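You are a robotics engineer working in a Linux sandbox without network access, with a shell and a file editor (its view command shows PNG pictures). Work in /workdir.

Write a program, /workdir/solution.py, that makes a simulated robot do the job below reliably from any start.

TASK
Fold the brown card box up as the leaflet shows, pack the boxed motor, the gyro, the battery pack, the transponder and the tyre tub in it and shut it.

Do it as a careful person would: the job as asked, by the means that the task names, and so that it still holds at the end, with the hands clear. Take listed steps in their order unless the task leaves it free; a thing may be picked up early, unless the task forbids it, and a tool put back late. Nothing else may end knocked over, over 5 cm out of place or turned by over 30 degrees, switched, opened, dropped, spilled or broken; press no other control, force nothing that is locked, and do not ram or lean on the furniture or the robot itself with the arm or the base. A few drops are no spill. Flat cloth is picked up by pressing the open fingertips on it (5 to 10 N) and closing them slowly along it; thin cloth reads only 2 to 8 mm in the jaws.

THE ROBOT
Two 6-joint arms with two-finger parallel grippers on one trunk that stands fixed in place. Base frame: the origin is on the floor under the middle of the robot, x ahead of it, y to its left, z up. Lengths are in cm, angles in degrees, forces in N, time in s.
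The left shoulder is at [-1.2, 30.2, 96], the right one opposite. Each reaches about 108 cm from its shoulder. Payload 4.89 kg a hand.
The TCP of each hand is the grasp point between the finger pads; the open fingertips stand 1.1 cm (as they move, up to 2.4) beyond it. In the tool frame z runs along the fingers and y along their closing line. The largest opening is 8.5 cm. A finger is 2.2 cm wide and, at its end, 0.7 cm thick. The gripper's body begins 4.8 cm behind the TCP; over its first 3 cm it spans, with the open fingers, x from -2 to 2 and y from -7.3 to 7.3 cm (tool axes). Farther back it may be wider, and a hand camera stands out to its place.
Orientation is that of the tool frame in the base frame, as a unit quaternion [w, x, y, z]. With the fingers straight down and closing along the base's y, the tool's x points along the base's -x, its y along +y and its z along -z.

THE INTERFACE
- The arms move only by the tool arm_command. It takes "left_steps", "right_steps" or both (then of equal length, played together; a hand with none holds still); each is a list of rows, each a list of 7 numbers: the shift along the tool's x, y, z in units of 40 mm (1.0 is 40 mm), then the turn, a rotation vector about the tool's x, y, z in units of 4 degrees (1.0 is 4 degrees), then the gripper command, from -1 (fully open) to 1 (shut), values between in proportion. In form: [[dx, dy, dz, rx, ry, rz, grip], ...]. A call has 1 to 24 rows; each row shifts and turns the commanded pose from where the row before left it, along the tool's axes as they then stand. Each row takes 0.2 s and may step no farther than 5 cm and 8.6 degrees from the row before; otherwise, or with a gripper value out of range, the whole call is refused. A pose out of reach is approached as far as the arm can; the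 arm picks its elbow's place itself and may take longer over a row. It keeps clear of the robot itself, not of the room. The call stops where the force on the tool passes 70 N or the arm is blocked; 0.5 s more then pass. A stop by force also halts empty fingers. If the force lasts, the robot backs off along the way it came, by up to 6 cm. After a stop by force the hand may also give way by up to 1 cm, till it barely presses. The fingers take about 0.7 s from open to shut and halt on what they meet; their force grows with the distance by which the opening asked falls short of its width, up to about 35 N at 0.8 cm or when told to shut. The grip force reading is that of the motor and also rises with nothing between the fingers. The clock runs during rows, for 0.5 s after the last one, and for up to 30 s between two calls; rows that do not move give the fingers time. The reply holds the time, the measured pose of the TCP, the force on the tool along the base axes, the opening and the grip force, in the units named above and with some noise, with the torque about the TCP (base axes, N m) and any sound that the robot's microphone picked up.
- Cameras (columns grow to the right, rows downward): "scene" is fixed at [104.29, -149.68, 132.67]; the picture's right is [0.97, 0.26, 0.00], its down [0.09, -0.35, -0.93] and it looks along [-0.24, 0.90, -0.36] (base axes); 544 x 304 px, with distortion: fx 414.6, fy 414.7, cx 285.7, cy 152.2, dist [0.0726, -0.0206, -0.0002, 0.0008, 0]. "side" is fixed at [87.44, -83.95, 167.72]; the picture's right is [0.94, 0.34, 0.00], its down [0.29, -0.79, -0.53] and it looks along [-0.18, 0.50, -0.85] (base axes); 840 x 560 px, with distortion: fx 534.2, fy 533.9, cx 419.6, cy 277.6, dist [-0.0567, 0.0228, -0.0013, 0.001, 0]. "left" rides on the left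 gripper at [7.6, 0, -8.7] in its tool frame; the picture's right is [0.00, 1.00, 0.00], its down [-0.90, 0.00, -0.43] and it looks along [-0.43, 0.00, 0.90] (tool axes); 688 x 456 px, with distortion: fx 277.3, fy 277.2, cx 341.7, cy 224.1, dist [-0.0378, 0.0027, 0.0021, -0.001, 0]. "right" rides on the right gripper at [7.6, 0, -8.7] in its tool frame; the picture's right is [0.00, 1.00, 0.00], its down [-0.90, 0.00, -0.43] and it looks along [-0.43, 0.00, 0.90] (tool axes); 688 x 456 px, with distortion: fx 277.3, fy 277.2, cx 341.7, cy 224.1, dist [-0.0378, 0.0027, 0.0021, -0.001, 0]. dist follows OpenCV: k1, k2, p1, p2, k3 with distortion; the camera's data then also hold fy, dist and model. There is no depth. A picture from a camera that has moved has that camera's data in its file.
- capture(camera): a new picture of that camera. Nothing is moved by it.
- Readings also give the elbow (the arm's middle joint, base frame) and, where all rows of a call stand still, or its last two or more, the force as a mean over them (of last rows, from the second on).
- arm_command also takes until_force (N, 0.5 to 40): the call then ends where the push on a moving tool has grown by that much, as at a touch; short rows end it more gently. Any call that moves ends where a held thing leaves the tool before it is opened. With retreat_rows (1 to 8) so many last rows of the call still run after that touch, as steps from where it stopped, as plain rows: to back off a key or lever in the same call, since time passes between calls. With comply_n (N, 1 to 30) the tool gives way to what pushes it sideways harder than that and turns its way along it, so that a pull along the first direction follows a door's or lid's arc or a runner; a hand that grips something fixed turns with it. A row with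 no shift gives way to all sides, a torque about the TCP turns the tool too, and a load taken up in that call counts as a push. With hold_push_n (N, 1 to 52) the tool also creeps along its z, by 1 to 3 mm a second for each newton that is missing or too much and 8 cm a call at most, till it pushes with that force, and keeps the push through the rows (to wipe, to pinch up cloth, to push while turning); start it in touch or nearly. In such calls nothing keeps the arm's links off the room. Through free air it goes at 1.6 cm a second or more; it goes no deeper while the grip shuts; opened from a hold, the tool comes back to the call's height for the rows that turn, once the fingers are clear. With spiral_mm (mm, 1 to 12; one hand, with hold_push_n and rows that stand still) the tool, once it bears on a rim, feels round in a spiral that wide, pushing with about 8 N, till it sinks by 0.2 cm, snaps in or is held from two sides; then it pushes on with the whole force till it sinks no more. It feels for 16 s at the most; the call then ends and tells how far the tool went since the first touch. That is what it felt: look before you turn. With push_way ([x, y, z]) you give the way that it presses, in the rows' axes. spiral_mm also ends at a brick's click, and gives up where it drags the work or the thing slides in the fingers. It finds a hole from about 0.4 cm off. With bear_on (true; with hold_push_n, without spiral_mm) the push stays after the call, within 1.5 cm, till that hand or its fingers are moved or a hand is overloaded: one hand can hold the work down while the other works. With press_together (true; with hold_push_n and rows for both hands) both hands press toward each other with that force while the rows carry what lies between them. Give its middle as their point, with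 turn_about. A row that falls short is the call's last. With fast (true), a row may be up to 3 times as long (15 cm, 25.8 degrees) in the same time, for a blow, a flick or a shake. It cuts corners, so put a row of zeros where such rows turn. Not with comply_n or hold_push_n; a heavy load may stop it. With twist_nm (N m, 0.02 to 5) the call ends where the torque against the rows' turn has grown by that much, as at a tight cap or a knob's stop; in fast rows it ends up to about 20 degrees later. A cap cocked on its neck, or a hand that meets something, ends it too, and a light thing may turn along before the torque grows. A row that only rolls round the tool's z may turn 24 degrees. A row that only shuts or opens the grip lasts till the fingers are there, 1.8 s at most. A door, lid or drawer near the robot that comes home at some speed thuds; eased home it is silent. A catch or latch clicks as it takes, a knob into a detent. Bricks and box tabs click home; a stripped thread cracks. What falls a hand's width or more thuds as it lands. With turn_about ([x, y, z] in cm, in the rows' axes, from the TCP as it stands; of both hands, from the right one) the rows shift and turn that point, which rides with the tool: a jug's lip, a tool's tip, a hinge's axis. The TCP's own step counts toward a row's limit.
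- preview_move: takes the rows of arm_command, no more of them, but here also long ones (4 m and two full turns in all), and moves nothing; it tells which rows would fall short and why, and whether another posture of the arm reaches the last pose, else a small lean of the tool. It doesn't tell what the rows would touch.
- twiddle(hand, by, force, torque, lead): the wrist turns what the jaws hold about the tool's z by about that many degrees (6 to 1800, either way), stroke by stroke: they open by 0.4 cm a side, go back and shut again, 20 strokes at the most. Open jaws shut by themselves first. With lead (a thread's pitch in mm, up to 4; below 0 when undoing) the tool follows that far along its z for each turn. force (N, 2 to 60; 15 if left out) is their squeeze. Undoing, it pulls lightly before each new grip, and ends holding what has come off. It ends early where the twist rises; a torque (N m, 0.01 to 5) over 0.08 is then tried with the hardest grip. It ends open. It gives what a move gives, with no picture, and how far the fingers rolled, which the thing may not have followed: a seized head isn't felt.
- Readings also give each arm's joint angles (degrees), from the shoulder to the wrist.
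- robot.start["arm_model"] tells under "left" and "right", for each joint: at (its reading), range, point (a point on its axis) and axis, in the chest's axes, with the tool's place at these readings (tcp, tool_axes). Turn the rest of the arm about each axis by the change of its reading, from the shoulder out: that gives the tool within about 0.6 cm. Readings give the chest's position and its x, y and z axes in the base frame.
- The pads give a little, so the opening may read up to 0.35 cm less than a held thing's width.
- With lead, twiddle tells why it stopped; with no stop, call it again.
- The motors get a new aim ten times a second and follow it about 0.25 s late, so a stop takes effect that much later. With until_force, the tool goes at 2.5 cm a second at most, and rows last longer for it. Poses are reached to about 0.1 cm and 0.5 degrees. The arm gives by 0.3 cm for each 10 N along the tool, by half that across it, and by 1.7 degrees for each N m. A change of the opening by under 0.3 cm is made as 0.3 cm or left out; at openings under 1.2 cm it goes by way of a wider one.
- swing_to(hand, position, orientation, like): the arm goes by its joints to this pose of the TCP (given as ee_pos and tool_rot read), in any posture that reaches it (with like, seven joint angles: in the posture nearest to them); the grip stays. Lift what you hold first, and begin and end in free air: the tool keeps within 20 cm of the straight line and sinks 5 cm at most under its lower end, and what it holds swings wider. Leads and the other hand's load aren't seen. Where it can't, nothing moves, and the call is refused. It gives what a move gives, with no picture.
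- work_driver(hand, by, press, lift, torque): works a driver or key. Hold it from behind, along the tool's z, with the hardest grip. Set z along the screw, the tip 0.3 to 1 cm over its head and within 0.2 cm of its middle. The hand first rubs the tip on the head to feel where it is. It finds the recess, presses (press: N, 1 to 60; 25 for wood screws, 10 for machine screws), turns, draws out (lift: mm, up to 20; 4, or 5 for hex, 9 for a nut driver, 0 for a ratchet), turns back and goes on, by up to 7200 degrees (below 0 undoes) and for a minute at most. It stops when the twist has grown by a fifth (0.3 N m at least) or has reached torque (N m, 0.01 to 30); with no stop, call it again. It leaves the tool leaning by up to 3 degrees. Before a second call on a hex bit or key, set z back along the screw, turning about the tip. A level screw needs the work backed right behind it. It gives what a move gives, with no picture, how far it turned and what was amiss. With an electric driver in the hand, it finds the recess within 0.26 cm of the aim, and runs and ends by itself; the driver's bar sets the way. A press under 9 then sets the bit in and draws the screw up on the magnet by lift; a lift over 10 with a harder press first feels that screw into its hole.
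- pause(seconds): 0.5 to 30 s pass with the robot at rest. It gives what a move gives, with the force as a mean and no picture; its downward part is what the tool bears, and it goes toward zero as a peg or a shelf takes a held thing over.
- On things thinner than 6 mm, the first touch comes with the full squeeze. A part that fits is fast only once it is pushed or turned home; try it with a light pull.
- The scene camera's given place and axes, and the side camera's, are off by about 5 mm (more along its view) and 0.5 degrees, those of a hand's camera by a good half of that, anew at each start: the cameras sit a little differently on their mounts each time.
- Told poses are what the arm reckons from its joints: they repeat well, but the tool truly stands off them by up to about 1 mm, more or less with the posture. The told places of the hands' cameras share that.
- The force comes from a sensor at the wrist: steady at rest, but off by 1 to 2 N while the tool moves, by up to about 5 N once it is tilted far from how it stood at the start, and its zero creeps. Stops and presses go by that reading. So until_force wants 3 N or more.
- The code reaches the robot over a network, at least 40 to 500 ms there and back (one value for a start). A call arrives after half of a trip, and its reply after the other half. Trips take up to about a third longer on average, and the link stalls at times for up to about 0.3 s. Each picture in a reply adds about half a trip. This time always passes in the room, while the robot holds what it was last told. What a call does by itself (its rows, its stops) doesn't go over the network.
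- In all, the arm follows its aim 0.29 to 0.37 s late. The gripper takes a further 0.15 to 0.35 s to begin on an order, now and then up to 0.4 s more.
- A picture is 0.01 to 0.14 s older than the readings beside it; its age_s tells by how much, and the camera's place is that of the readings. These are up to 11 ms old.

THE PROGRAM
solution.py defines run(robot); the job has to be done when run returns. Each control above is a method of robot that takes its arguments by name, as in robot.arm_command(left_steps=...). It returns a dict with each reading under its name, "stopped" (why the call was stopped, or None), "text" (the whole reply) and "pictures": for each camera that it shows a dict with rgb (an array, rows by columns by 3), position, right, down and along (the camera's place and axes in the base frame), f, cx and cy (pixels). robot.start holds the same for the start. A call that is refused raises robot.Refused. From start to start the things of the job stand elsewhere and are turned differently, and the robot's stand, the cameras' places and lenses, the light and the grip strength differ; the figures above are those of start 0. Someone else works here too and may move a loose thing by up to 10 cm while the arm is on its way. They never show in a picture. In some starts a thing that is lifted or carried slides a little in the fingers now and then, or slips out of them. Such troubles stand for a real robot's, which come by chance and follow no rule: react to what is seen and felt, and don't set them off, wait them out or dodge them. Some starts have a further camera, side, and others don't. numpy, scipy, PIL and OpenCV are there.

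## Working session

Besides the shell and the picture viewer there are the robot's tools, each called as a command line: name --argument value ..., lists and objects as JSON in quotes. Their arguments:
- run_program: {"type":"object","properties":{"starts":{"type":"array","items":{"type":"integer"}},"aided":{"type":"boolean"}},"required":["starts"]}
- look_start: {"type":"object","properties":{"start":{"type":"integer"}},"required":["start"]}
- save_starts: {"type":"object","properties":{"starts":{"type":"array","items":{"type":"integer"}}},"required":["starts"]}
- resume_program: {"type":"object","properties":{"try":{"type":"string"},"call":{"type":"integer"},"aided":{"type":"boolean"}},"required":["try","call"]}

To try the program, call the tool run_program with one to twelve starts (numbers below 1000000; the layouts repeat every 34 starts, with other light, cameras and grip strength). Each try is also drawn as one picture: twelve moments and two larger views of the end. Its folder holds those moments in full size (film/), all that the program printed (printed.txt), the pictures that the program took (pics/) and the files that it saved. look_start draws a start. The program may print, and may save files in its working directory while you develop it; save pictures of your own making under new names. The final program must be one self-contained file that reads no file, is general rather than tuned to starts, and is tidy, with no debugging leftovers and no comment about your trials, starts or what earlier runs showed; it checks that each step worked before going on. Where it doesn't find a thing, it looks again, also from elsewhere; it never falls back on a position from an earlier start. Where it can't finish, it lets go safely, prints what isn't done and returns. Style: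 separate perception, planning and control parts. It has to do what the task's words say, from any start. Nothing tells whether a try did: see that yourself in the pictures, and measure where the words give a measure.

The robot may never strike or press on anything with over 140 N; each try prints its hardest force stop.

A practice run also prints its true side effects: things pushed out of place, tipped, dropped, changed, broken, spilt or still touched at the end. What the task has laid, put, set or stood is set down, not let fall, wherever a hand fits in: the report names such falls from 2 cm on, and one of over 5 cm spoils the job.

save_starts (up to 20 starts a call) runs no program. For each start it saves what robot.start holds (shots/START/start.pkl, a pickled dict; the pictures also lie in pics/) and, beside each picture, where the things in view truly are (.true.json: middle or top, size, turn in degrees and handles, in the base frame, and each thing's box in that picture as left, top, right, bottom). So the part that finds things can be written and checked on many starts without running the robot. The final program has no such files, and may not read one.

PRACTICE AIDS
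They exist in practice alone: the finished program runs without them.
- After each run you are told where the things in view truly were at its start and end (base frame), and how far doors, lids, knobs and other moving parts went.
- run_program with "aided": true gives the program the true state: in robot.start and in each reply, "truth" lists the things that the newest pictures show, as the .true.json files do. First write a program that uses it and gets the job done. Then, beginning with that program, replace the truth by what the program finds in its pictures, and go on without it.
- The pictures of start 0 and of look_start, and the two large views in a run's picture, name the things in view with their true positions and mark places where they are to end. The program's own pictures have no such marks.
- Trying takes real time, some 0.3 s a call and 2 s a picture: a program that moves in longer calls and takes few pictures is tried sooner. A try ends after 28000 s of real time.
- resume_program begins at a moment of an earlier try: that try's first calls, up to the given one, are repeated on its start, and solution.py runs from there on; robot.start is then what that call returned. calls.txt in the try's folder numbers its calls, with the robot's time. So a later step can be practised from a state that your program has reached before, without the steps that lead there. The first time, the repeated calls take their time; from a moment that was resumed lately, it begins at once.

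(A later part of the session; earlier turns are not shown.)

```bash
cd /workdir; cat src/f_planning.py src/f_planning_places.py
```

```text
# ======================================================================================
# Planning: which hand does what, and how it gets there
# ======================================================================================

ENOUGH_ROOM = 2.5
LEAST_ROOM = 0.6
HOLD_APPROACH = 9.0
ARM_GAP = 1.0


@dataclass
class Sweep:
    """A path of one arm with the space that it takes."""
    hand: str
    path: list
    balls: tuple
    room: float


def sweep_of(room, hand, path, step=2.5, angle=12.0, slack=0.0):
    """The sweep of a path, or None if the arm cannot follow it."""
    fine = refined(path, step, angle)
    joints = joints_for(hand, [point.place for point in fine], slack)
    if np.isnan(joints).any() or (len(fine) > 1 and np.abs(np.diff(joints, axis=0)).max() > 60):
        return None
    balls = arm_balls(hand, joints, [point.width for point in fine])
    return Sweep(hand, path, balls, room.clearance(balls).min())


def is_clear(room, hand, path, blocks, slack=0.0):
    """Whether the arm can follow the path close by the blocks."""
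    sweep = sweep_of(room, hand, path, 2.0, slack=slack)
    return bool(sweep) and sweep.room > LEAST_ROOM * (1 - slack) and block_clearance(sweep.balls, blocks).min() > -0.3 - slack


def balls_at(hand, points):
    return arm_balls(hand, joints_for(hand, [point.place for point in points], slack=1.0),
                     [point.width for point in points])


def joined(*groups):
    """Several groups of balls as one posture."""
    return (np.concatenate([centres.reshape(-1, 3) for centres, _ in groups])[None],
            np.concatenate([np.tile(radii, len(centres)) for centres, radii in groups]))


def thinned(balls, spacing=2.0):
    """The postures that differ from the last kept one by more than spacing."""
    centres, radii = balls
    kept = [centres[0]]
    for posture in centres[1:]:
        if all(np.abs(posture - earlier).max() > spacing for earlier in kept):
            kept.append(posture)
    return np.array(kept), radii + spacing / 4


def standing_on(point, lean, way, roll):
    """Shut fingers that lean toward way and stand with their lowest edge over a point of a level face."""
    along = -Z * cos(lean) - heading(way) * sin(lean)
    corner = (FINGER_THICKNESS if roll % 180 else PAD_HALF_WIDTH) * sin(lean)
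    return fingertip_at(point + corner * Z, along, turn(along, roll) @ heading(way + 90), 0.0)


def flat_holds(spots):
    """Shut fingers that stand on the spots of a flat panel and lean every way, with their costs."""
    leans = [(0, way) for way in (0, 45)] + list(itertools.product((18, 32, 45), range(0, 360, 30)))
    for spot, (lean, way), roll in itertools.product(spots, leans, (0, 90, 180, 270)):
        yield (lean / (56 if roll % 180 else 90) + 0.04 * np.hypot(*(spot - np.mean(spots, 0))),
               standing_on(np.array([*spot, CARD]), lean, way, roll))


def wall_holds():
    """Shut fingers that bear on the top of the front wall, with their costs."""
    for rank, lean in enumerate(WALL_LEANS):
        yield from ((0.3 * rank, point) for point in (on_front_wall(lean), on_front_wall(lean).rolled()))


@cache
def holds_on(panel):
    """The costs and the poses of all holds on a panel."""
    costs, points = zip(*(flat_holds(HOLD_SPOTS[panel]) if panel in HOLD_SPOTS else wall_holds()))
    return np.array(costs), np.array([point.place for point in points])


def hold_room(room, hand, places, blocks, work):
    """The clearance of each holding pose, on the card and above it, from all that is about."""
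    least = np.full(len(places), -np.inf)
    raised = places.copy()
    raised[:, 2, 3] += HOLD_APPROACH
    low, high = joints_for(hand, places), joints_for(hand, raised)
    fine = np.flatnonzero(np.abs(low - high).max(1) < 40)
    if len(fine):
        balls = arm_balls(hand, low[fine], 0.0)
        least[fine] = np.minimum.reduce([room.clearance(balls), room.clearance(arm_balls(hand, high[fine], 0.0)),
                                         block_clearance(balls, blocks) + 1.0])
        fine = fine[least[fine] > LEAST_ROOM]
    if len(fine):
        finish = (work.balls[0][-1:], work.balls[1])
        least[fine] = np.minimum.reduce([least[fine], ball_clearance(arm_balls(hand, low[fine], 0.0), thinned(work.balls)),
                                         ball_clearance(arm_balls(hand, high[fine], 0.0), finish)])
    return least


def placed(path, place, rolled=False):
    return [(point.rolled() if rolled else point).moved(place) for point in path]


@dataclass
class Teamwork:
    """The hand that works a step, which way round it does, and where the other holds; all in the box's frame.

    together holds the paths, by hand, on which both go on afterwards, if any; balls are the space that they take.
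    """
    hand: str
    rolled: bool
    hold: Waypoint
    balls: tuple
    together: dict = None


def plan_fold(room, box, step):
    """Shares a fold out between the hands, or None."""
    works = [(sweep_of(room, hand, placed(step.path, box.place, rolled)), rolled) for hand in HANDS for rolled in (False, True)]
    works = sorted((pair for pair in works if pair[0] and pair[0].room > LEAST_ROOM), key=lambda pair: -pair[0].room)
    blocks = [block for folds in step.passes for block in box.folded(folds).blocks(without=(step.held,))]
    costs, places = holds_on(step.held)
    best = (-np.inf, None)
    on_table = room.inside((box.place @ places)[:, :3] @ (0, 0, tip_length(0.0), 1)) > 2.4
    for work, rolled in works:
        least = hold_room(room, other(work.hand), box.place @ places, blocks, work)
        scores = np.where(on_table & (least > LEAST_ROOM), 2 * np.minimum(least, min(work.room, ENOUGH_ROOM)) - costs, -np.inf)
        if scores.max() > best[0]:
            hold = Waypoint(places[scores.argmax()], 0.0)
            taken = joined(work.balls, balls_at(other(work.hand), [hold.moved(box.place)]))
            best = (scores.max(), Teamwork(work.hand, rolled, hold, taken))
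    return best[1]


def plan_shutting(room, box):
    """Shares the shutting out between the hands, or None."""
    best = (LEAST_ROOM, None)
    for rank, lean in enumerate(WALL_LEANS):
        lid_path, flap_path = tuck_strokes(lean)
        hold = on_front_wall(lean)
        lid_path, flap_path = refined_together([[SHUTTING.path[0], *SHUTTING.path, *lid_path],
                                                [hold.shifted(HOLD_APPROACH * Z), *[hold] * len(SHUTTING.path), *flap_path]], 3, 12)
        for hand, rolled, turned in itertools.product(HANDS, (False, True), (False, True)):
            first = sweep_of(room, hand, placed(lid_path, box.place, rolled), 9, 30)
            second = first and sweep_of(room, other(hand), placed(flap_path, box.place, turned), 9, 30)
            if second:
                apart = min(ball_clearance((one[None], first.balls[1]), (two[None], second.balls[1]))[0]
                            for one, two in zip(first.balls[0], second.balls[0]))
                score = min(first.room, second.room, apart, ENOUGH_ROOM) - 0.3 * rank
                if score > best[0]:
                    paths = [placed(path, np.eye(4), way) for path, way in zip(tuck_strokes(lean), (rolled, turned))]
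                    best = (score, Teamwork(hand, rolled, hold.rolled() if turned else hold, joined(first.balls, second.balls),
                                            dict(zip((hand, other(hand)), paths))))
    return best[1]


def plan_step(room, box, step):
    return plan_shutting(room, box) if step is SHUTTING else plan_fold(room, box, step)


def plan_travel(room, hand, start, goal, blocks, other_balls=None):
    """A path through free air from one waypoint to another, or None."""
    ends = joints_for(hand, [start.place, goal.place], slack=1.0)
    if np.isnan(ends).any():
        return None
    widths, blocks = (start.width, goal.width), [*blocks, room.slab()]

    def free_room(joints):
        least = np.inf
        for width in set(widths):
            balls = arm_balls(hand, joints, width)
            least = np.minimum(least, np.minimum(room.clearance(balls), block_clearance(balls, blocks)))
            if other_balls:
                least = np.minimum(least, ball_clearance(balls, other_balls) - ARM_GAP)
        return least

    def leg(first, last):
        return np.linspace(first, last, 2 + int((np.abs(last - first) * (1, 1, 1, 0.5, 0.5, 0.3)).max() / 1.5))

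    at_ends = free_room(ends) - 0.15

    def is_free(joints):
        away = np.abs(joints[:, None] - ends).max(2)
        return (free_room(joints) >= np.minimum(ENOUGH_ROOM, (at_ends + 0.04 * away).min(1))).all()

    def routes():
        yield []
        for rise in (6, 12, 20, 30):
            tops = joints_for(hand, [shifted(point.place, rise * Z) for point in (start, goal)])
            yield from ([tops[0]], [tops[1]], list(tops))
        random = np.random.default_rng(0)
        for spread in np.repeat((12, 25, 40), 60):
            detours = ends + (0, -spread / 2, 0, 0, 0, 0) + random.normal(size=(2, 6)) * spread * (1, 0.7, 0.7, 1, 0.7, 1)
            detours = np.clip(detours, JOINT_LOW + 3, JOINT_HIGH - 8)
            yield from ([detours.mean(0)], list(detours))

    for between in routes():
        stops = [ends[0], *between, ends[1]]
        if np.isnan(stops).any() or (between and free_room(np.array(between)).min() < ENOUGH_ROOM):
            continue
        joints = np.concatenate([leg(first, last) for first, last in zip(stops, stops[1:])])
        places = arm_chain(hand, joints)[-1]
        if not np.isnan(joints_for(hand, places, slack=1.0)).any() and is_free(joints):
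            path = [start]
            for place in places[:-1]:
                length, turned = gap(path[-1].place, place)
                if length > 2.4 or turned > 4.5:
                    path.append(Waypoint(place, goal.width))
            return path[1:] + [goal]
    return None


def rest_places(room, hand, start, work):
    """Poses for a hand that is not needed, clear of the other's work, the best first."""
    joints = np.array([(swivel, lift, elbow, lift + elbow, 90, 0) for swivel in range(-70, 60, 10) for lift, elbow in (
        (-25, 120), (-15, 105), (0, 90), (-25, 105), (-35, 125), (-30, 95), (-15, 80), (-40, 110))], float)
    balls, places = arm_balls(hand, joints, OPEN), arm_chain(hand, joints)[-1]
    least = np.minimum(3 * room.clearance(balls), ball_clearance(balls, thinned(work, 4.0)) - ARM_GAP)
    order = np.argsort(np.linalg.norm(places[:, :3, 3] - start.place[:3, 3], axis=1) / 8 - np.minimum(least, 15))
    return [Waypoint(places[index], start.width) for index in order if least[index] > ENOUGH_ROOM][:6]


def view_places(room, hand, start, target, distance, blocks, wide=None, unlike=()):
    """Poses from which the hand's camera sees the target past its fingers, with their costs, the best first.

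    wide is the direction that the long side of the picture should have, if any; unlike holds poses to keep away from.
    """
    leans = [(0, 0), *itertools.product((15, 30, 45, 58), range(0, 360, 30))]
    places, costs = [], []
    for (lean, way), roll in itertools.product(leans, range(0, 360, 30)):
        sight = -Z * cos(lean) - heading(way) * sin(lean)
        rotation = frame(sight, heading(roll)) @ turn(Y, CLEAR_SIGHT)
        places.append(pose(target - distance * sight - rotation @ CAMERA_PLACE, rotation))
        costs.append(lean / 20 + (0 if wide is None else 4 * (1 - np.dot(wide, rotation[:, 1]) ** 2)))
    joints = joints_for(hand, places, slack=-0.5)
    fine = np.flatnonzero(np.isfinite(joints[:, 0]))
    if not len(fine):
        return []
    balls = arm_balls(hand, joints[fine], OPEN)
    fine = fine[np.minimum(room.clearance(balls), block_clearance(balls, blocks)) > 2 * ENOUGH_ROOM]
    views = [(costs[index] + gap(start.place, places[index])[1] / 150
              + sum(max(0.0, 100 - gap(place, places[index])[1]) / 25
                    + 15 * max(0.0, place[:3, 2] @ places[index][:3, 2] - cos(45)) for place in unlike),
              Waypoint(places[index], start.width)) for index in fine]
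    return sorted(views, key=lambda view: view[0])


def sight_balls(view, target):
    """Balls that cover what a camera at this pose needs free to see the target."""
    eye = carry(view.place, CAMERA_PLACE)
    return np.linspace(eye, target, 6)[None], np.linspace(4, 14, 6)
# ======================================================================================
# Planning: where the box and the parts go
# ======================================================================================

PART_REACH = 3.0
DRAG_LENGTH = 5.0
SLOTS = [(4.1, 3.4), (4.1, -2.4), (-1.0, 3.4), (-1.0, -2.4)]
ROUND_SLOT = (-5.7, 0.5)
STOWAGE = ((-8.3, -5.6), (8.3, 6.9))


def clear_of_fixtures(room, box, places):
    """For each place, how far the card would keep from the leaflet and the wall."""
    rim = box.at(np.eye(4)).rim()[::2]
    return block_clearance((rim @ np.swapaxes(places[:, :3, :3], 1, 2) + places[:, None, :3, 3], 0.0), room.fixtures())


def lies_safely(room, places):
    """For each place, whether the box's floor and lid would lie well on the table."""
    return np.min([room.inside(places[:, :3] @ (0, y, 0, 1)) for y in (-WALL_Y, LID_Y, (LID_Y + FLAP_Y) / 2)], 0) > 4.0


def ease_of(room, places, path):
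    """For each place of the box, how much room and joint travel the better hand has left along the path."""
    keys = path[::max(1, len(path) // 9)] + path[-1:]
    best = np.full(len(places), -np.inf)
    for hand, rolled in itertools.product(HANDS, (False, True)):
        poses = places[:, None] @ np.array([point.place for point in placed(keys, np.eye(4), rolled)])
        joints = joints_for(hand, poses.reshape(-1, 4, 4)).reshape(len(places), len(keys), 6)
        fine = np.flatnonzero(np.isfinite(joints).all((1, 2)) & (np.ptp(joints[..., 5], axis=1) < 200) & (best < 5))
        if len(fine):
            balls = arm_balls(hand, joints[fine].reshape(-1, 6), np.tile([point.width for point in keys], len(fine)))
            travel = np.minimum(joints[fine] - JOINT_LOW, JOINT_HIGH - joints[fine]).min((1, 2))
            best[fine] = np.maximum(best[fine], np.minimum(room.clearance(balls).reshape(len(fine), -1).min(1), travel / 4))
    return best


def plan_steps(room, box, steps, hitches):
    """The space that the hands take for all the steps, or None if one of them cannot be done here.

    hitches counts how often each step could not be done at other places; the likeliest to fail are tried first.
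    """
    boxes = dict(zip(steps, itertools.accumulate(steps, lambda before, step: before.folded(step.result), initial=box)))
    taken = []
    for step in sorted(steps, key=lambda step: -hitches[step]):
        team = plan_step(room, boxes[step], step)
        if team is None:
            hitches[step] += 1
            return None
        taken.append(team.balls)
    return joined(*taken)


def plan_place(room, box, steps):
    """A place for the box with room for the steps, not far from where it is, and the space that they take; or None."""
    facing = bearing(box.place[:3, 0]) - bearing(room.table[:3, 0])
    grid = np.array(list(itertools.product(np.arange(14.0, 84, 2), np.arange(6.0, 28, 1.5), facing + np.arange(-65, 66, 5))))
    places = np.array([box.place, *(moved_on_table(room.table, change) for change in grid)])
    costs = np.r_[-1.0, (np.linalg.norm(places[1:, :3, 3] - box.place[:3, 3], axis=1) + np.abs(grid[:, 2] - facing) / 2) / 25]
    places, costs = (column[lies_safely(room, places)] for column in (places, costs))
    ease = np.minimum(clear_of_fixtures(room, box, places), 5.0)
    for path in [step.path for step in steps[::-1]] + (list(tuck_strokes(WALL_LEANS[0])) if SHUTTING in steps else []):
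        places, costs, ease = (column[ease > LEAST_ROOM + 0.4] for column in (places, costs, ease))
        ease = np.minimum(ease, ease_of(room, places, path))
    tried, hitches = [], Counter()
    for place in (places[index] for index in np.argsort(costs - ease) if ease[index] > LEAST_ROOM + 0.4):
        if len(tried) < 50 and all(not is_near(place, earlier, 3, 7) for earlier in tried):
            tried.append(place)
            taken = plan_steps(room, box.at(place), steps, hitches)
            if taken:
                return place, taken
    return None


def finger_turn(start, end):
    """Card that is slid by pressing on it lags behind the fingers, so they turn farther than it should."""
    return np.clip(2.2 * turn_between(start, end)[2], -50, 50)


def plan_route(room, box, goal):
    """Places along which the box slides to the goal, drawn away from the leaflet on the way if need be.

    Card that is slid by pressing on it turns only while it moves, so it goes to and fro if the way is short.
    """
    along, back = room.table[:3, :2].T
    missing = abs(finger_turn(box.place, goal)) / 1.5 - gap(box.place, goal)[0]
    strokes = 0 if box.is_locked else int(max(0.0, missing) / 10 + 0.8)
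    shares = np.linspace(0, 1, 4 * max(strokes, 2) + 1)
    sway = np.copysign(3.0, (goal - box.place)[:3, 3] @ along) * sin(360 * strokes * shares)
    routes = [np.array([shifted(blend(box.place, goal, share), aside * along - detour * sin(180 * share ** 0.6) * back)
                        for share, aside in zip(shares, sway)]) for detour in (0, 3, 6)]
    return max(routes, key=lambda route: min(clear_of_fixtures(room, box, route[1:]).min(), 1.0)
               - 9 * (not lies_safely(room, route[1:]).all()))


def slide_paths(box, route):
    """Paths of a hand that takes the box along the route: by its front wall, or else by pressing on its floor."""
    if box.is_locked:
        grip = FRONT_CREASE.pad((0.15, 2.8), 0, 1.0).opened(3.0)
        return [[(grip.rolled() if rolled else grip).moved(place) for place in route] for rolled in (False, True)]
    angles = np.linspace(-0.5, 0.5, len(route)) * finger_turn(route[0], route[-1])
    return [[fingertip_at(place[:3, 3] + CARD * Z, -Z, turn(Z, start + angle) @ box.place[:3, 0], OPEN)
             for place, angle in zip(route, angles)] for start in range(0, 360, 180 if box.folds else 45)]


def plan_slide(room, box, route):
    """The sweep of the hand that slides the box, from above its start to above its end, or None."""
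    sweeps = [sweep_of(room, hand, [path[0].shifted(HOLD_APPROACH * Z), *path, path[-1].shifted(HOLD_APPROACH * Z)])
              for path in slide_paths(box, route) for hand in HANDS]
    return max((sweep for sweep in sweeps if sweep and sweep.room > LEAST_ROOM), key=lambda sweep: sweep.room, default=None)


def card_balls(box, places):
    """Balls that cover the card at these places."""
    dots = box.at(np.eye(4)).dots()
    return np.array([carry(place, dots) for place in places]), np.full(len(dots), 1.5)


def room_around(points, taken):
    """How far a part at each of the points would keep from the space taken."""
    points, (centres, radii) = np.reshape(points, (-1, 1, 3)) + Z, joined(taken)
    low = centres[0, :, 2] - radii < points[..., 2].max() + 8
    return ball_clearance((points, np.array([PART_REACH])), (centres[:, low], radii[low]))


def parking_places(room, start, near, taken, others):
    """Free places on the table, with their costs, not far from the point near; a hand can take a part there from above."""
    spots = carry(room.table, list(itertools.product(np.arange(5.0, 96, 2), np.arange(5.0, 46, 2), [0])))
    free = np.minimum(room_around(spots, taken), block_clearance((spots[:, None], PART_REACH), room.fixtures()))
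    for place in others:
        free = np.minimum(free, np.linalg.norm(spots - place[:3, 3], axis=1) - 2 * PART_REACH)
    upright = np.array([pose(spot) for spot in spots])
    ease = np.min([ease_of(room, upright, [fingertip_at(up * Z, -Z, closing, 5.0) for up in (0.5, 9)]) for closing in (X, Y)], 0)
    costs = np.linalg.norm(spots - near, axis=1) / 25 - np.minimum(free, 5.0) - 0.3 * np.minimum(ease, 3.0)
    picked = []
    for index in np.argsort(costs):
        if free[index] > 1.5 and ease[index] > LEAST_ROOM and len(picked) < 12 and all(
                np.linalg.norm(spots[index] - spots[earlier]) > 4 for earlier in picked):
            picked.append(index)
    return [(costs[index] + abs(angle) / 200, pose(spots[index], turn(Z, angle) @ start[:3, :3]))
            for index in picked for angle in range(-135, 181, 45)]


def stowage_room(part, place):
    """How far a part at this place in the box's frame keeps from where the wings and the flap come down."""
    points = carry(place, part.waist)[:, :2]
    return min((points - STOWAGE[0]).min(), (STOWAGE[1] - points).min())


def off_slot(part, place):
    """How far a part at this place in the box's frame is off the slots, which leave room for all."""
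    if part.is_round:
        return np.linalg.norm(place[:2, 3] - ROUND_SLOT)
    return np.linalg.norm(place[:2, 3] - SLOTS, axis=1).min() + 2 * abs(place[0, 0])


def slot_places(room, box, part, leeway):
    """Places in the box for a part, within leeway of a slot, with their costs; those by the side wall go first."""
    others = box.at(np.eye(4)).load_blocks(without=part)
    spots = [*SLOTS, ROUND_SLOT, *itertools.product(np.arange(-6.2, 6.3, 0.4), np.arange(-3.9, 5.2, 0.6))]
    choices = []
    for spot, angle in itertools.product(spots, (90,) if part.is_round else (90, 0)):
        place = pose((*spot, CARD), turn(Z, angle))
        free = min(stowage_room(part, place) + 0.4, block_clearance((carry(place, part.waist)[None], 0.0), others)[0])
        if off_slot(part, place) < leeway and free > 0.6 and room.inside(carry(box.place, place[:3, 3])) > 0.5:
            choices.append((off_slot(part, place) - 4 * min(free, 1.0) + 1.5 * (spot[0] < 1.5), place))
    picked = []
    for cost, place in sorted(choices, key=lambda choice: choice[0]):
        if len(picked) < 14 and not any(is_near(place, earlier, 1.5, 45) for _, earlier in picked):
            picked.append((cost, place))
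    return [(cost, box.place @ place @ pose(np.zeros(3), turn(Z, angle)))
            for cost, place in picked for angle in range(0, 360, 30 if part.is_round else 180)]


def grasp_on(part, angle, lean, depth=np.inf):
    """The fingers close along angle, and reach no farther than depth beyond the part's near end."""
    closing, ahead = heading(angle), np.copysign(1, lean) * heading(angle + 90)
    half_length = part.size[0 if abs(sin(angle)) > 0.7 else 1] / 2
    reach, lean = min(0.8 * abs(sin(lean)), depth - half_length), abs(lean)
    sides = part.waist[part.waist @ ahead < reach + 2.6] @ closing
    tip = reach * ahead + (sides.min() + sides.max()) / 2 * closing + (0.75 + 0.8 * sin(lean)) * Z
    return fingertip_at(tip, ahead * sin(lean) - Z * cos(lean), closing, np.ptp(sides))


def grasps_on(part, rough=False):
    """The ways to hold a part, in its frame, with their costs; rough ones reach farther, but may turn it."""
    angles = range(0, 360, 30 if part.is_round else 90)
    grasps = [(abs(lean) / 30, grasp_on(part, angle, lean)) for angle in angles for lean in (0, 15, -15, 30, -30, 44, -44, 56, -56)]
    for angle, twist, lean, depth in itertools.product(angles, (0, 12, -12, 24, -24), (44, -44, 56, -56), (2.0, 1.3)):
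        if rough and not (part.is_round and (twist or depth < 2)):
            grasps.append((5 - depth + abs(twist) / 12 + abs(lean) / 30, grasp_on(part, angle + twist, lean, depth)))
    return [(cost + (grasp.width > part.size[1] + 1), grasp) for cost, grasp in grasps]


@dataclass
class Transfer:
    """A hand's grasp on a part, in the part's frame, and how it takes the part from start to goal."""
    part: Part
    hand: str
    grasp: Waypoint
    spare: float
    start: np.ndarray
    goal: np.ndarray
    height: float = 0.0

    def approach(self):
        around = self.grasp.moved(self.start).opened(self.grasp.width + self.spare)
        return [around.drawn_back(4.0).shifted(5 * Z), around.drawn_back(1.0).shifted(2.5 * Z), around]

    def carriage(self):
        ends = [self.grasp.moved(place) for place in (self.start, self.goal)]
        return [ends[0], *(end.shifted(self.height * Z) for end in ends), ends[1]]

    def retreat(self):
        loose = self.grasp.moved(self.goal).opened(self.grasp.width + 0.9)
        return [loose, loose.shifted(HOLD_APPROACH * Z)]


def plan_transfers(room, part, start, goals, blocks, rough=False):
    """Yields ways to take the part from start to one of the goals, which come with costs; the cheapest first."""
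    def passes_over(transfer):
        corners = carry(np.linalg.inv(transfer.grasp.place), part.corners)
        high = np.array([carry(point.place, corners) for point in refined(transfer.carriage()[1:3], 1.0, 12)])
        return block_clearance((high, 0.0), blocks + room.fixtures()).min() > 1.8

    choices = []
    for hand, (cost, grasp) in itertools.product(HANDS, grasps_on(part, rough) if goals else []):
        takes = (Transfer(part, hand, grasp, spare, start, start) for spare in (2.6, 1.4))
        take = next((take for take in takes if is_clear(room, hand, take.approach(), blocks)), None)
        if take:
            ends = joints_for(hand, [goal @ grasp.place for _, goal in goals])
            choices += [(cost - take.spare / 2 + more + gap(start, goal)[1] / 300, replace(take, goal=goal))
                        for (more, goal), end in zip(goals, ends) if np.isfinite(end).all()]
    for _, transfer in sorted(choices, key=lambda choice: choice[0])[:1500]:
        if is_clear(room, transfer.hand, transfer.retreat(), blocks):
            lifts = filter(passes_over, (replace(transfer, height=height) for height in (5.0, 8.5, 13.0, 18.0)))
            yield from itertools.islice((lift for lift in lifts if is_clear(room, lift.hand, lift.carriage(), blocks)), 1)


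def corrected(room, transfer, seen, blocks):
    """The transfer made to begin where the part is seen, as nearly as the arm can follow; or None."""
    starts = (seen, pose(seen[:3, 3], transfer.start[:3, :3]), transfer.start)
    for start in starts if is_near(seen, transfer.start, 2.0, 20.0) else ():
        change = replace(transfer, start=start)
        if is_near(start, seen, 0.5, 9.0) and is_clear(room, change.hand, change.approach() + change.carriage(), blocks, 0.4):
            return change
    return None


def plan_fetchings(room, part, start, stops, goals, blocks):
    """Yields ways to take the part to one of the stops, from which it can then be taken on to one of the goals."""
    leads_on = {}
    for transfer in plan_transfers(room, part, start, stops if goals else [], blocks, rough=True):
        stop = transfer.goal[:3, 3 if part.is_round else slice(4)].tobytes()
        if stop not in leads_on:
            leads_on[stop] = next(plan_transfers(room, part, transfer.goal, goals, blocks), None)
        if leads_on[stop]:
            yield transfer


def plan_drag(room, part, start, blocks):
    """A hand and the path on which its fingertips press on the part and draw it toward the table's middle, or None."""
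    inset = np.array(part.size[:2]) / 2 - 1.1
    spots = [carry(start, (*(inset * side), part.size[2])) for side in itertools.product((-1, 0, 1), repeat=2)]
    choices = []
    for hand in HANDS:
        toward = bearing(SHOULDER[hand] - start[:3, 3])
        keys = list(itertools.product(spots, range(32, 69, 6), toward + np.arange(-92, 93, 4), range(0, 360, 90)))
        touches = [standing_on(*key) for key in keys]
        joints = joints_for(hand, [touch.place for touch in touches], slack=0.5)
        fine = np.flatnonzero(np.isfinite(joints[:, 0]))
        for index, least in zip(fine, room.clearance(arm_balls(hand, joints[fine], 0.0)) if len(fine) else []):
            depth = np.dot(start[:3, 3] - keys[index][0], heading(toward))
            choices.append((min(least, 2.0) + 0.6 * depth + min(joints[index, 2], 20) / 15, hand, touches[index]))
    middle = bearing(carry(room.table, (Room.LENGTH / 2, 10, 0)) - start[:3, 3])
    ways = [way for way in DRAG_LENGTH * np.array([heading(middle + aside) for aside in (0, 25, -25, 50, -50)])
            if block_clearance((carry(shifted(start, way), part.waist)[None], 0.0), blocks + room.fixtures())[0] > 1.0]
    for (_, hand, touch), way in itertools.product(sorted(choices, key=lambda choice: -choice[0])[:60], ways):
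        path = [touch.drawn_back(3.0).shifted(4 * Z), touch.shifted(Z), touch, touch.shifted(way), touch.shifted(way + 4 * Z)]
        if is_clear(room, hand, path, blocks, slack=0.5):
            return hand, path
    return None
```

```bash
cd /workdir; cat src/g_control.py
```

```text
# ======================================================================================
# Control
# ======================================================================================

MOST_ROWS = 24
HOLD_FORCE, SLIDE_FORCE, DRAG_FORCE = 30.0, 15.0, 8.0
STIFFNESS = 23.0
NARROWEST_PART, LOCKED_WALL = 1.4, 1.15


class Arms:
    """Moves the arms along waypoints and keeps track of what they were told."""

    def __init__(self, robot):
        self.robot = robot
        self.readings, self.sounds = dict(robot.start), ""
        self.aim = {hand: Waypoint(self.place(hand), min(OPEN, self.width(hand))) for hand in HANDS}

    def place(self, hand):
        w, x, y, z = self.readings[f"{hand}_tool_rot"]
        return pose(self.readings[f"{hand}_ee_pos"], Rotation.from_quat([x, y, z, w]).as_matrix())

    def width(self, hand):
        return self.readings[f"{hand}_width"]

    def force(self, hand):
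        return np.array(self.readings[f"{hand}_force"], float)

    def balls(self, hand):
        angles = self.readings[f"{hand}_joint angles"]
        return arm_balls(hand, np.array([[*angles[:2], *angles[3:]]], float), self.aim[hand].width)

    def call(self, control, **arguments):
        try:
            reply = control(**arguments)
        except self.robot.Refused as refusal:
            raise Trouble(f"the robot refused: {refusal}") from refusal
        self.readings.update(reply)
        return reply

    def look(self, camera):
        return self.call(self.robot.capture, camera=camera)["pictures"][camera]

    @staticmethod
    def row(start, end):
        shift = start.place[:3, :3].T @ (end.place[:3, 3] - start.place[:3, 3]) / 4
        return [*map(float, shift), *map(float, turn_between(start.place, end.place) / 4),
                float(np.clip(1 - 2 * end.width / OPEN, -1, 1))]

    def move(self, paths, step=4.5, angle=8.0, wait=0, until=None):
        """The hands follow their paths in step, then wait so many rows; with until, returns whether they met something."""
        options = {"until_force": until} if until else {}
        paths = {hand: [*path, *path[-1:] * wait] for hand, path in paths.items()}
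        while all(paths.values()):
            paths = dict(zip(paths, refined_together([[self.aim[hand], *path] for hand, path in paths.items()], step, angle)))
            rows = {f"{hand}_steps": [self.row(*leg) for leg in zip(path, path[1:MOST_ROWS + 1])] for hand, path in paths.items()}
            reply = self.call(self.robot.arm_command, **rows, **options)
            self.sounds += " ".join(re.findall(r"heard: (.*)", reply["text"]))
            shortfalls = re.findall(r"short by ([\d.]+) cm and ([\d.]+) degrees", reply["text"])
            stopped, short = reply["stopped"] or "", any(float(by) > 0.4 or float(turned) > 3 for by, turned in shortfalls)
            last = min([len(*list(rows.values())[:1]), *map(int, re.findall(r"row (\d+)", stopped)[:1])])
            for hand, path in paths.items():
                self.aim[hand] = Waypoint(self.place(hand), path[last].width) if stopped or short else path[last]
            if stopped and len(paths) == 1:
                self.take_up_aim(other(*paths))
            if until and stopped and "left the tool" not in stopped:
                return True
            if short or (stopped and "left the tool" not in stopped):
                raise Trouble(stopped or "a pose was out of reach")
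            paths = {hand: path[last + (not stopped):] for hand, path in paths.items()}
        return False

    def follow(self, hand, path, **options):
        return self.move({hand: path}, **options)

    def take_up_aim(self, hand):
        """A stop makes both hands forget their aims; this gives the bystander its aim and its push back."""
        aim, self.aim[hand] = self.aim[hand], Waypoint(self.place(hand), self.aim[hand].width)
        if gap(aim.place, self.place(hand))[0] > 0.25:
            self.follow(hand, [aim], step=0.6, wait=1)

    def settle(self, hand):
        """In free air: takes out what the hand stands off its aim, and returns the force that it reads."""
        aim = self.aim[hand]
        self.aim[hand] = Waypoint(self.place(hand), aim.width)
        self.follow(hand, [aim], wait=2)
        return self.force(hand)

    def grip(self, hand, width, wait=3):
        self.follow(hand, [self.aim[hand].opened(width)], wait=wait)

    def press(self, hand, way, force, unloaded, most=1.8):
        """Moves the aim along way till the hand pushes with this force."""
        moved = 0.0
        for _ in range(5):
            missing = force + np.dot(self.force(hand) - unloaded, way)
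            if abs(missing) < 0.08 * force + 1:
                return True
            further = min(missing / STIFFNESS, most - moved)
            moved += further
            self.follow(hand, [self.aim[hand].shifted(further * way)], step=0.3, wait=3)
        return False


class Hands:
    """Brings the hands to their work without touching anything on the way."""

    def __init__(self, arms, room):
        self.arms, self.room = arms, room
        self.hold = None

    def try_travel(self, hand, goal, blocks):
        self.arms.aim[hand] = Waypoint(self.arms.place(hand), self.arms.aim[hand].width)
        path = plan_travel(self.room, hand, self.arms.aim[hand], goal, blocks, self.arms.balls(other(hand)))
        if path:
            self.arms.follow(hand, path, wait=2)
        return path is not None

    def make_way(self, hand, work, blocks):
        """Takes a hand that is not needed out of the space that the other will work in, if it can."""
        if self.hold and self.hold[0] == hand:
            self.let_go()
        return any(self.try_travel(hand, place, blocks) for place in rest_places(self.room, hand, self.arms.aim[hand], work))

    def reach(self, hand, path, blocks, keep_free=None):
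        """Brings the hand to the start of a path, with the other arm out of the way; returns whether it could."""
        if self.hold and self.hold[0] == hand:
            self.let_go()
        work = balls_at(hand, refined(path, 2.5, 12))
        if keep_free:
            work = joined(work, keep_free)
        if ball_clearance(self.arms.balls(other(hand)), work).min() < ENOUGH_ROOM + ARM_GAP:
            if not self.make_way(other(hand), work, blocks):
                return False
        if self.try_travel(hand, path[0], blocks):
            return True
        way = [self.arms.aim[hand], *(plan_travel(self.room, hand, self.arms.aim[hand], path[0], blocks) or [])]
        return (len(way) > 1 and self.make_way(other(hand), joined(work, balls_at(hand, way)), blocks)
                and self.try_travel(hand, path[0], blocks))

    def go_to_view(self, target, distance, blocks, hands=HANDS, wide=None, unlike=()):
        """Takes a camera to where it sees the target, from another side than the unlike views; returns its hand."""
        self.let_go()
        choices = []
        for hand in hands:
            bystander = self.arms.balls(other(hand))
            for cost, view in view_places(self.room, hand, self.arms.aim[hand], target, distance, blocks, wide, unlike)[:4]:
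                choices.append((cost + (ball_clearance(bystander, sight_balls(view, target))[0] < ENOUGH_ROOM), hand, view))
        for _, hand, view in sorted(choices, key=lambda choice: choice[0]):
            if self.reach(hand, [view], blocks, sight_balls(view, target)):
                return hand
        return None

    def bring(self, hand, path, blocks):
        if not self.reach(hand, path, blocks):
            raise Trouble(f"the {hand} arm has no free way")

    def bear_down(self, hand, point, force):
        """Comes down from above the point and presses on it."""
        self.arms.follow(hand, [point.shifted(0.8 * Z)], step=2.5, wait=2)
        unloaded = self.arms.settle(hand)
        self.arms.follow(hand, [point.shifted(-0.6 * force / STIFFNESS * Z)], step=0.4, wait=3)
        if not self.arms.press(hand, -Z, force, unloaded):
            raise Trouble(f"the {hand} hand meets nothing to press on")

    def drag(self, hand, path, force, step):
        """Presses on the path's first point, and keeps the pressure on to its end."""
        self.bear_down(hand, path[0], force)
        depth = (self.arms.aim[hand].place - path[0].place)[2, 3]
        self.arms.follow(hand, [point.shifted(depth * Z) for point in path], step=step, angle=6, wait=2)

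    def take_hold(self, hand, point):
        self.hold = (hand, point)
        self.bear_down(hand, point, HOLD_FORCE)

    def let_go(self):
        if self.hold:
            (hand, point), self.hold = self.hold, None
            self.arms.follow(hand, [point.shifted(0.5 * Z)], step=0.5)
            with suppress(Trouble):
                self.arms.follow(hand, [point.shifted(HOLD_APPROACH * Z)], step=2.5)

    def feel_level(self, hand, point, unloaded):
        """Comes down on the point; returns how much higher than that the hand finds a surface."""
        for depth in (0.25, 0.45, 0.65):
            self.arms.follow(hand, [point.shifted(-depth * Z)], step=0.3, wait=3)
            push = (self.arms.force(hand) - unloaded)[2]
            if push > 1.8:
                return (self.arms.place(hand) - point.place)[2, 3] + push / 80
        return 0.0

    def lift_edge(self, hand, crease, place, rolled, press):
        """Feels for the flat panel's edge and lifts it; returns the box's place as the edge was felt."""
        def go(points, **options):
            self.arms.follow(hand, placed(points, place, rolled), **options)

        def pushed():
            return np.dot(self.arms.force(hand) - unloaded, outward)

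        outward, edge = place[:3, :3] @ crease.outward, crease.pad((crease.length, 0))
        inside = self.room.inside(carry(place, crease.origin + crease.length * crease.outward))
        beside, height = crease.pad((crease.length + 0.7, 0.8)), -0.25
        go([beside], step=1.0, wait=2)
        unloaded = self.arms.settle(hand)
        if inside > 1.6:
            height = self.feel_level(hand, *placed([beside.shifted(-0.8 * Z)], place, rolled), unloaded) - 0.08
        elif inside > -1.0:
            over_card = beside.shifted(-2.7 * crease.outward)
            go([over_card], step=1.0)
            height = self.feel_level(hand, *placed([over_card.shifted((CARD - 0.8) * Z)], place, rolled), unloaded) + 0.05
            go([over_card, beside], step=1.0)
        go([crease.pad((crease.length + 0.6, height))], step=0.3, wait=2)
        go([crease.pad((crease.length - 0.1, height))], step=0.15, wait=3)
        if not self.arms.press(hand, -outward, press, unloaded, most=1.0):
            raise Trouble("the finger does not meet the card's edge")
        felt = np.dot((self.arms.aim[hand].place - edge.moved(place).place)[:3, 3], outward) + pushed() / STIFFNESS
        place = shifted(place, felt * outward)
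        rise, leave = crease.lift(press / STIFFNESS)
        go(rise, step=0.3, wait=2)
        lifted = pushed() > 0.35 * press
        go(leave, step=1.0)
        if not lifted:
            raise Trouble("the edge slipped off the finger")
        return place

    def pinch_home(self, hand, path):
        """Pinches the rolled wall together, again if it sticks on the way; returns whether its tabs locked."""
        for _ in range(3):
            self.arms.sounds = ""
            self.arms.follow(hand, path, step=0.5, angle=3, wait=2)
            thickness = self.arms.width(hand)
            self.arms.grip(hand, path[0].width)
            locked = "click" in self.arms.sounds or 2 * CARD < thickness < LOCKED_WALL
            if locked or not LOCKED_WALL < thickness < path[0].width - 0.5:
                break
        if not locked:
            self.arms.grip(hand, OPEN)
        self.arms.follow(hand, [self.arms.aim[hand].shifted(FREE_HEIGHT * Z)], step=2.5, wait=2)
        return locked

    def work_together(self, paths):
        """The holding hand leaves its hold, and both go on along their paths in step unless the card resists."""
        (holder, _), self.hold = self.hold, None
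        self.arms.follow(holder, paths[holder][:1], step=0.5, wait=2)
        if self.arms.move(paths, step=0.35, angle=2, wait=2, until=16):
            raise Trouble("the card does not give way")

    def holds_part(self, hand):
        return self.arms.aim[hand].width == 0 and self.arms.width(hand) > NARROWEST_PART

    def take_part(self, transfer):
        hand, arms = transfer.hand, self.arms
        try:
            if arms.follow(hand, transfer.approach(), step=1.0, wait=1, until=7):
                raise Trouble(f"the fingers met something beside the {transfer.part.name}")
            arms.grip(hand, 0.0, wait=4)
            if not self.holds_part(hand) or arms.width(hand) > transfer.grasp.width + 0.8:
                raise Trouble(f"the fingers did not close on the {transfer.part.name}")
        except Trouble:
            arms.grip(hand, transfer.approach()[0].width)
            arms.follow(hand, transfer.approach()[1::-1], step=1.5)
            raise

    def carry_part(self, hand, path):
        self.arms.follow(hand, [point.opened(0.0) for point in path], step=2.0, angle=6, wait=2)
        if not self.holds_part(hand):
            raise Trouble("the part slipped out of the fingers")

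    def set_down(self, hand, point):
        """Lowers the part till it stands and lets go, unless it meets nothing, or something well above the point."""
        arms, point = self.arms, point.opened(0.0)
        stands = (arms.follow(hand, [point.shifted(0.9 * Z)], step=1.0, wait=2, until=6)
                  or arms.follow(hand, [point.shifted(-1.6 * Z)], step=0.15, wait=2, until=4))
        if not stands or (arms.place(hand) - point.place)[2, 3] > 1.4:
            raise Trouble("the part cannot be set down in its place")
        arms.grip(hand, arms.width(hand) + 1.0)
        arms.follow(hand, [arms.aim[hand].shifted(HOLD_APPROACH * Z)], step=1.5, wait=2)

    def transfer(self, transfer):
        """Takes a part to the transfer's goal, or puts it back if it cannot be set down there."""
        hand, (start, *way, goal) = transfer.hand, transfer.carriage()
        self.take_part(transfer)
        try:
            self.carry_part(hand, way)
            self.set_down(hand, goal)
        except Trouble:
            if self.holds_part(hand):
                here = self.arms.aim[hand]
                self.carry_part(hand, [here.shifted((way[0].place - here.place)[2, 3] * Z), way[0]])
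                self.set_down(hand, start)
            raise

    def withdraw(self):
        """Lets go of the card, and lifts both hands clear of the table as far as they can."""
        for hand in sorted(HANDS, key=lambda hand: bool(self.hold) and hand == self.hold[0]):
            with suppress(Trouble):
                if self.hold and hand == self.hold[0]:
                    self.let_go()
                else:
                    self.lift_clear(hand)

    def lift_clear(self, hand):
        """Sets down and lets go of whatever is between the fingers, and lifts the hand."""
        if self.holds_part(hand):
            here = self.arms.aim[hand]
            self.arms.follow(hand, [here.shifted((self.room.top - here.place[2, 3]) * Z)], step=0.4, until=5)
        if self.arms.width(hand) > self.arms.aim[hand].width + 0.15:
            self.arms.grip(hand, min(OPEN, self.arms.width(hand) + 1.5))
        start = self.arms.aim[hand]
        rise = self.room.top + 1.5 * FREE_HEIGHT - start.place[2, 3]
        for by in (rise, rise / 2) if rise > 0 else ():
            path = [start.drawn_back(min(by, 2.0)), start.drawn_back(min(by, 2.0)).shifted(by * Z)]
            sweep = sweep_of(self.room, hand, path, slack=0.7)
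            if sweep and sweep.room > min(0.0, self.room.clearance(self.arms.balls(hand))[0]):
                return self.arms.follow(hand, path, step=1.5)
```

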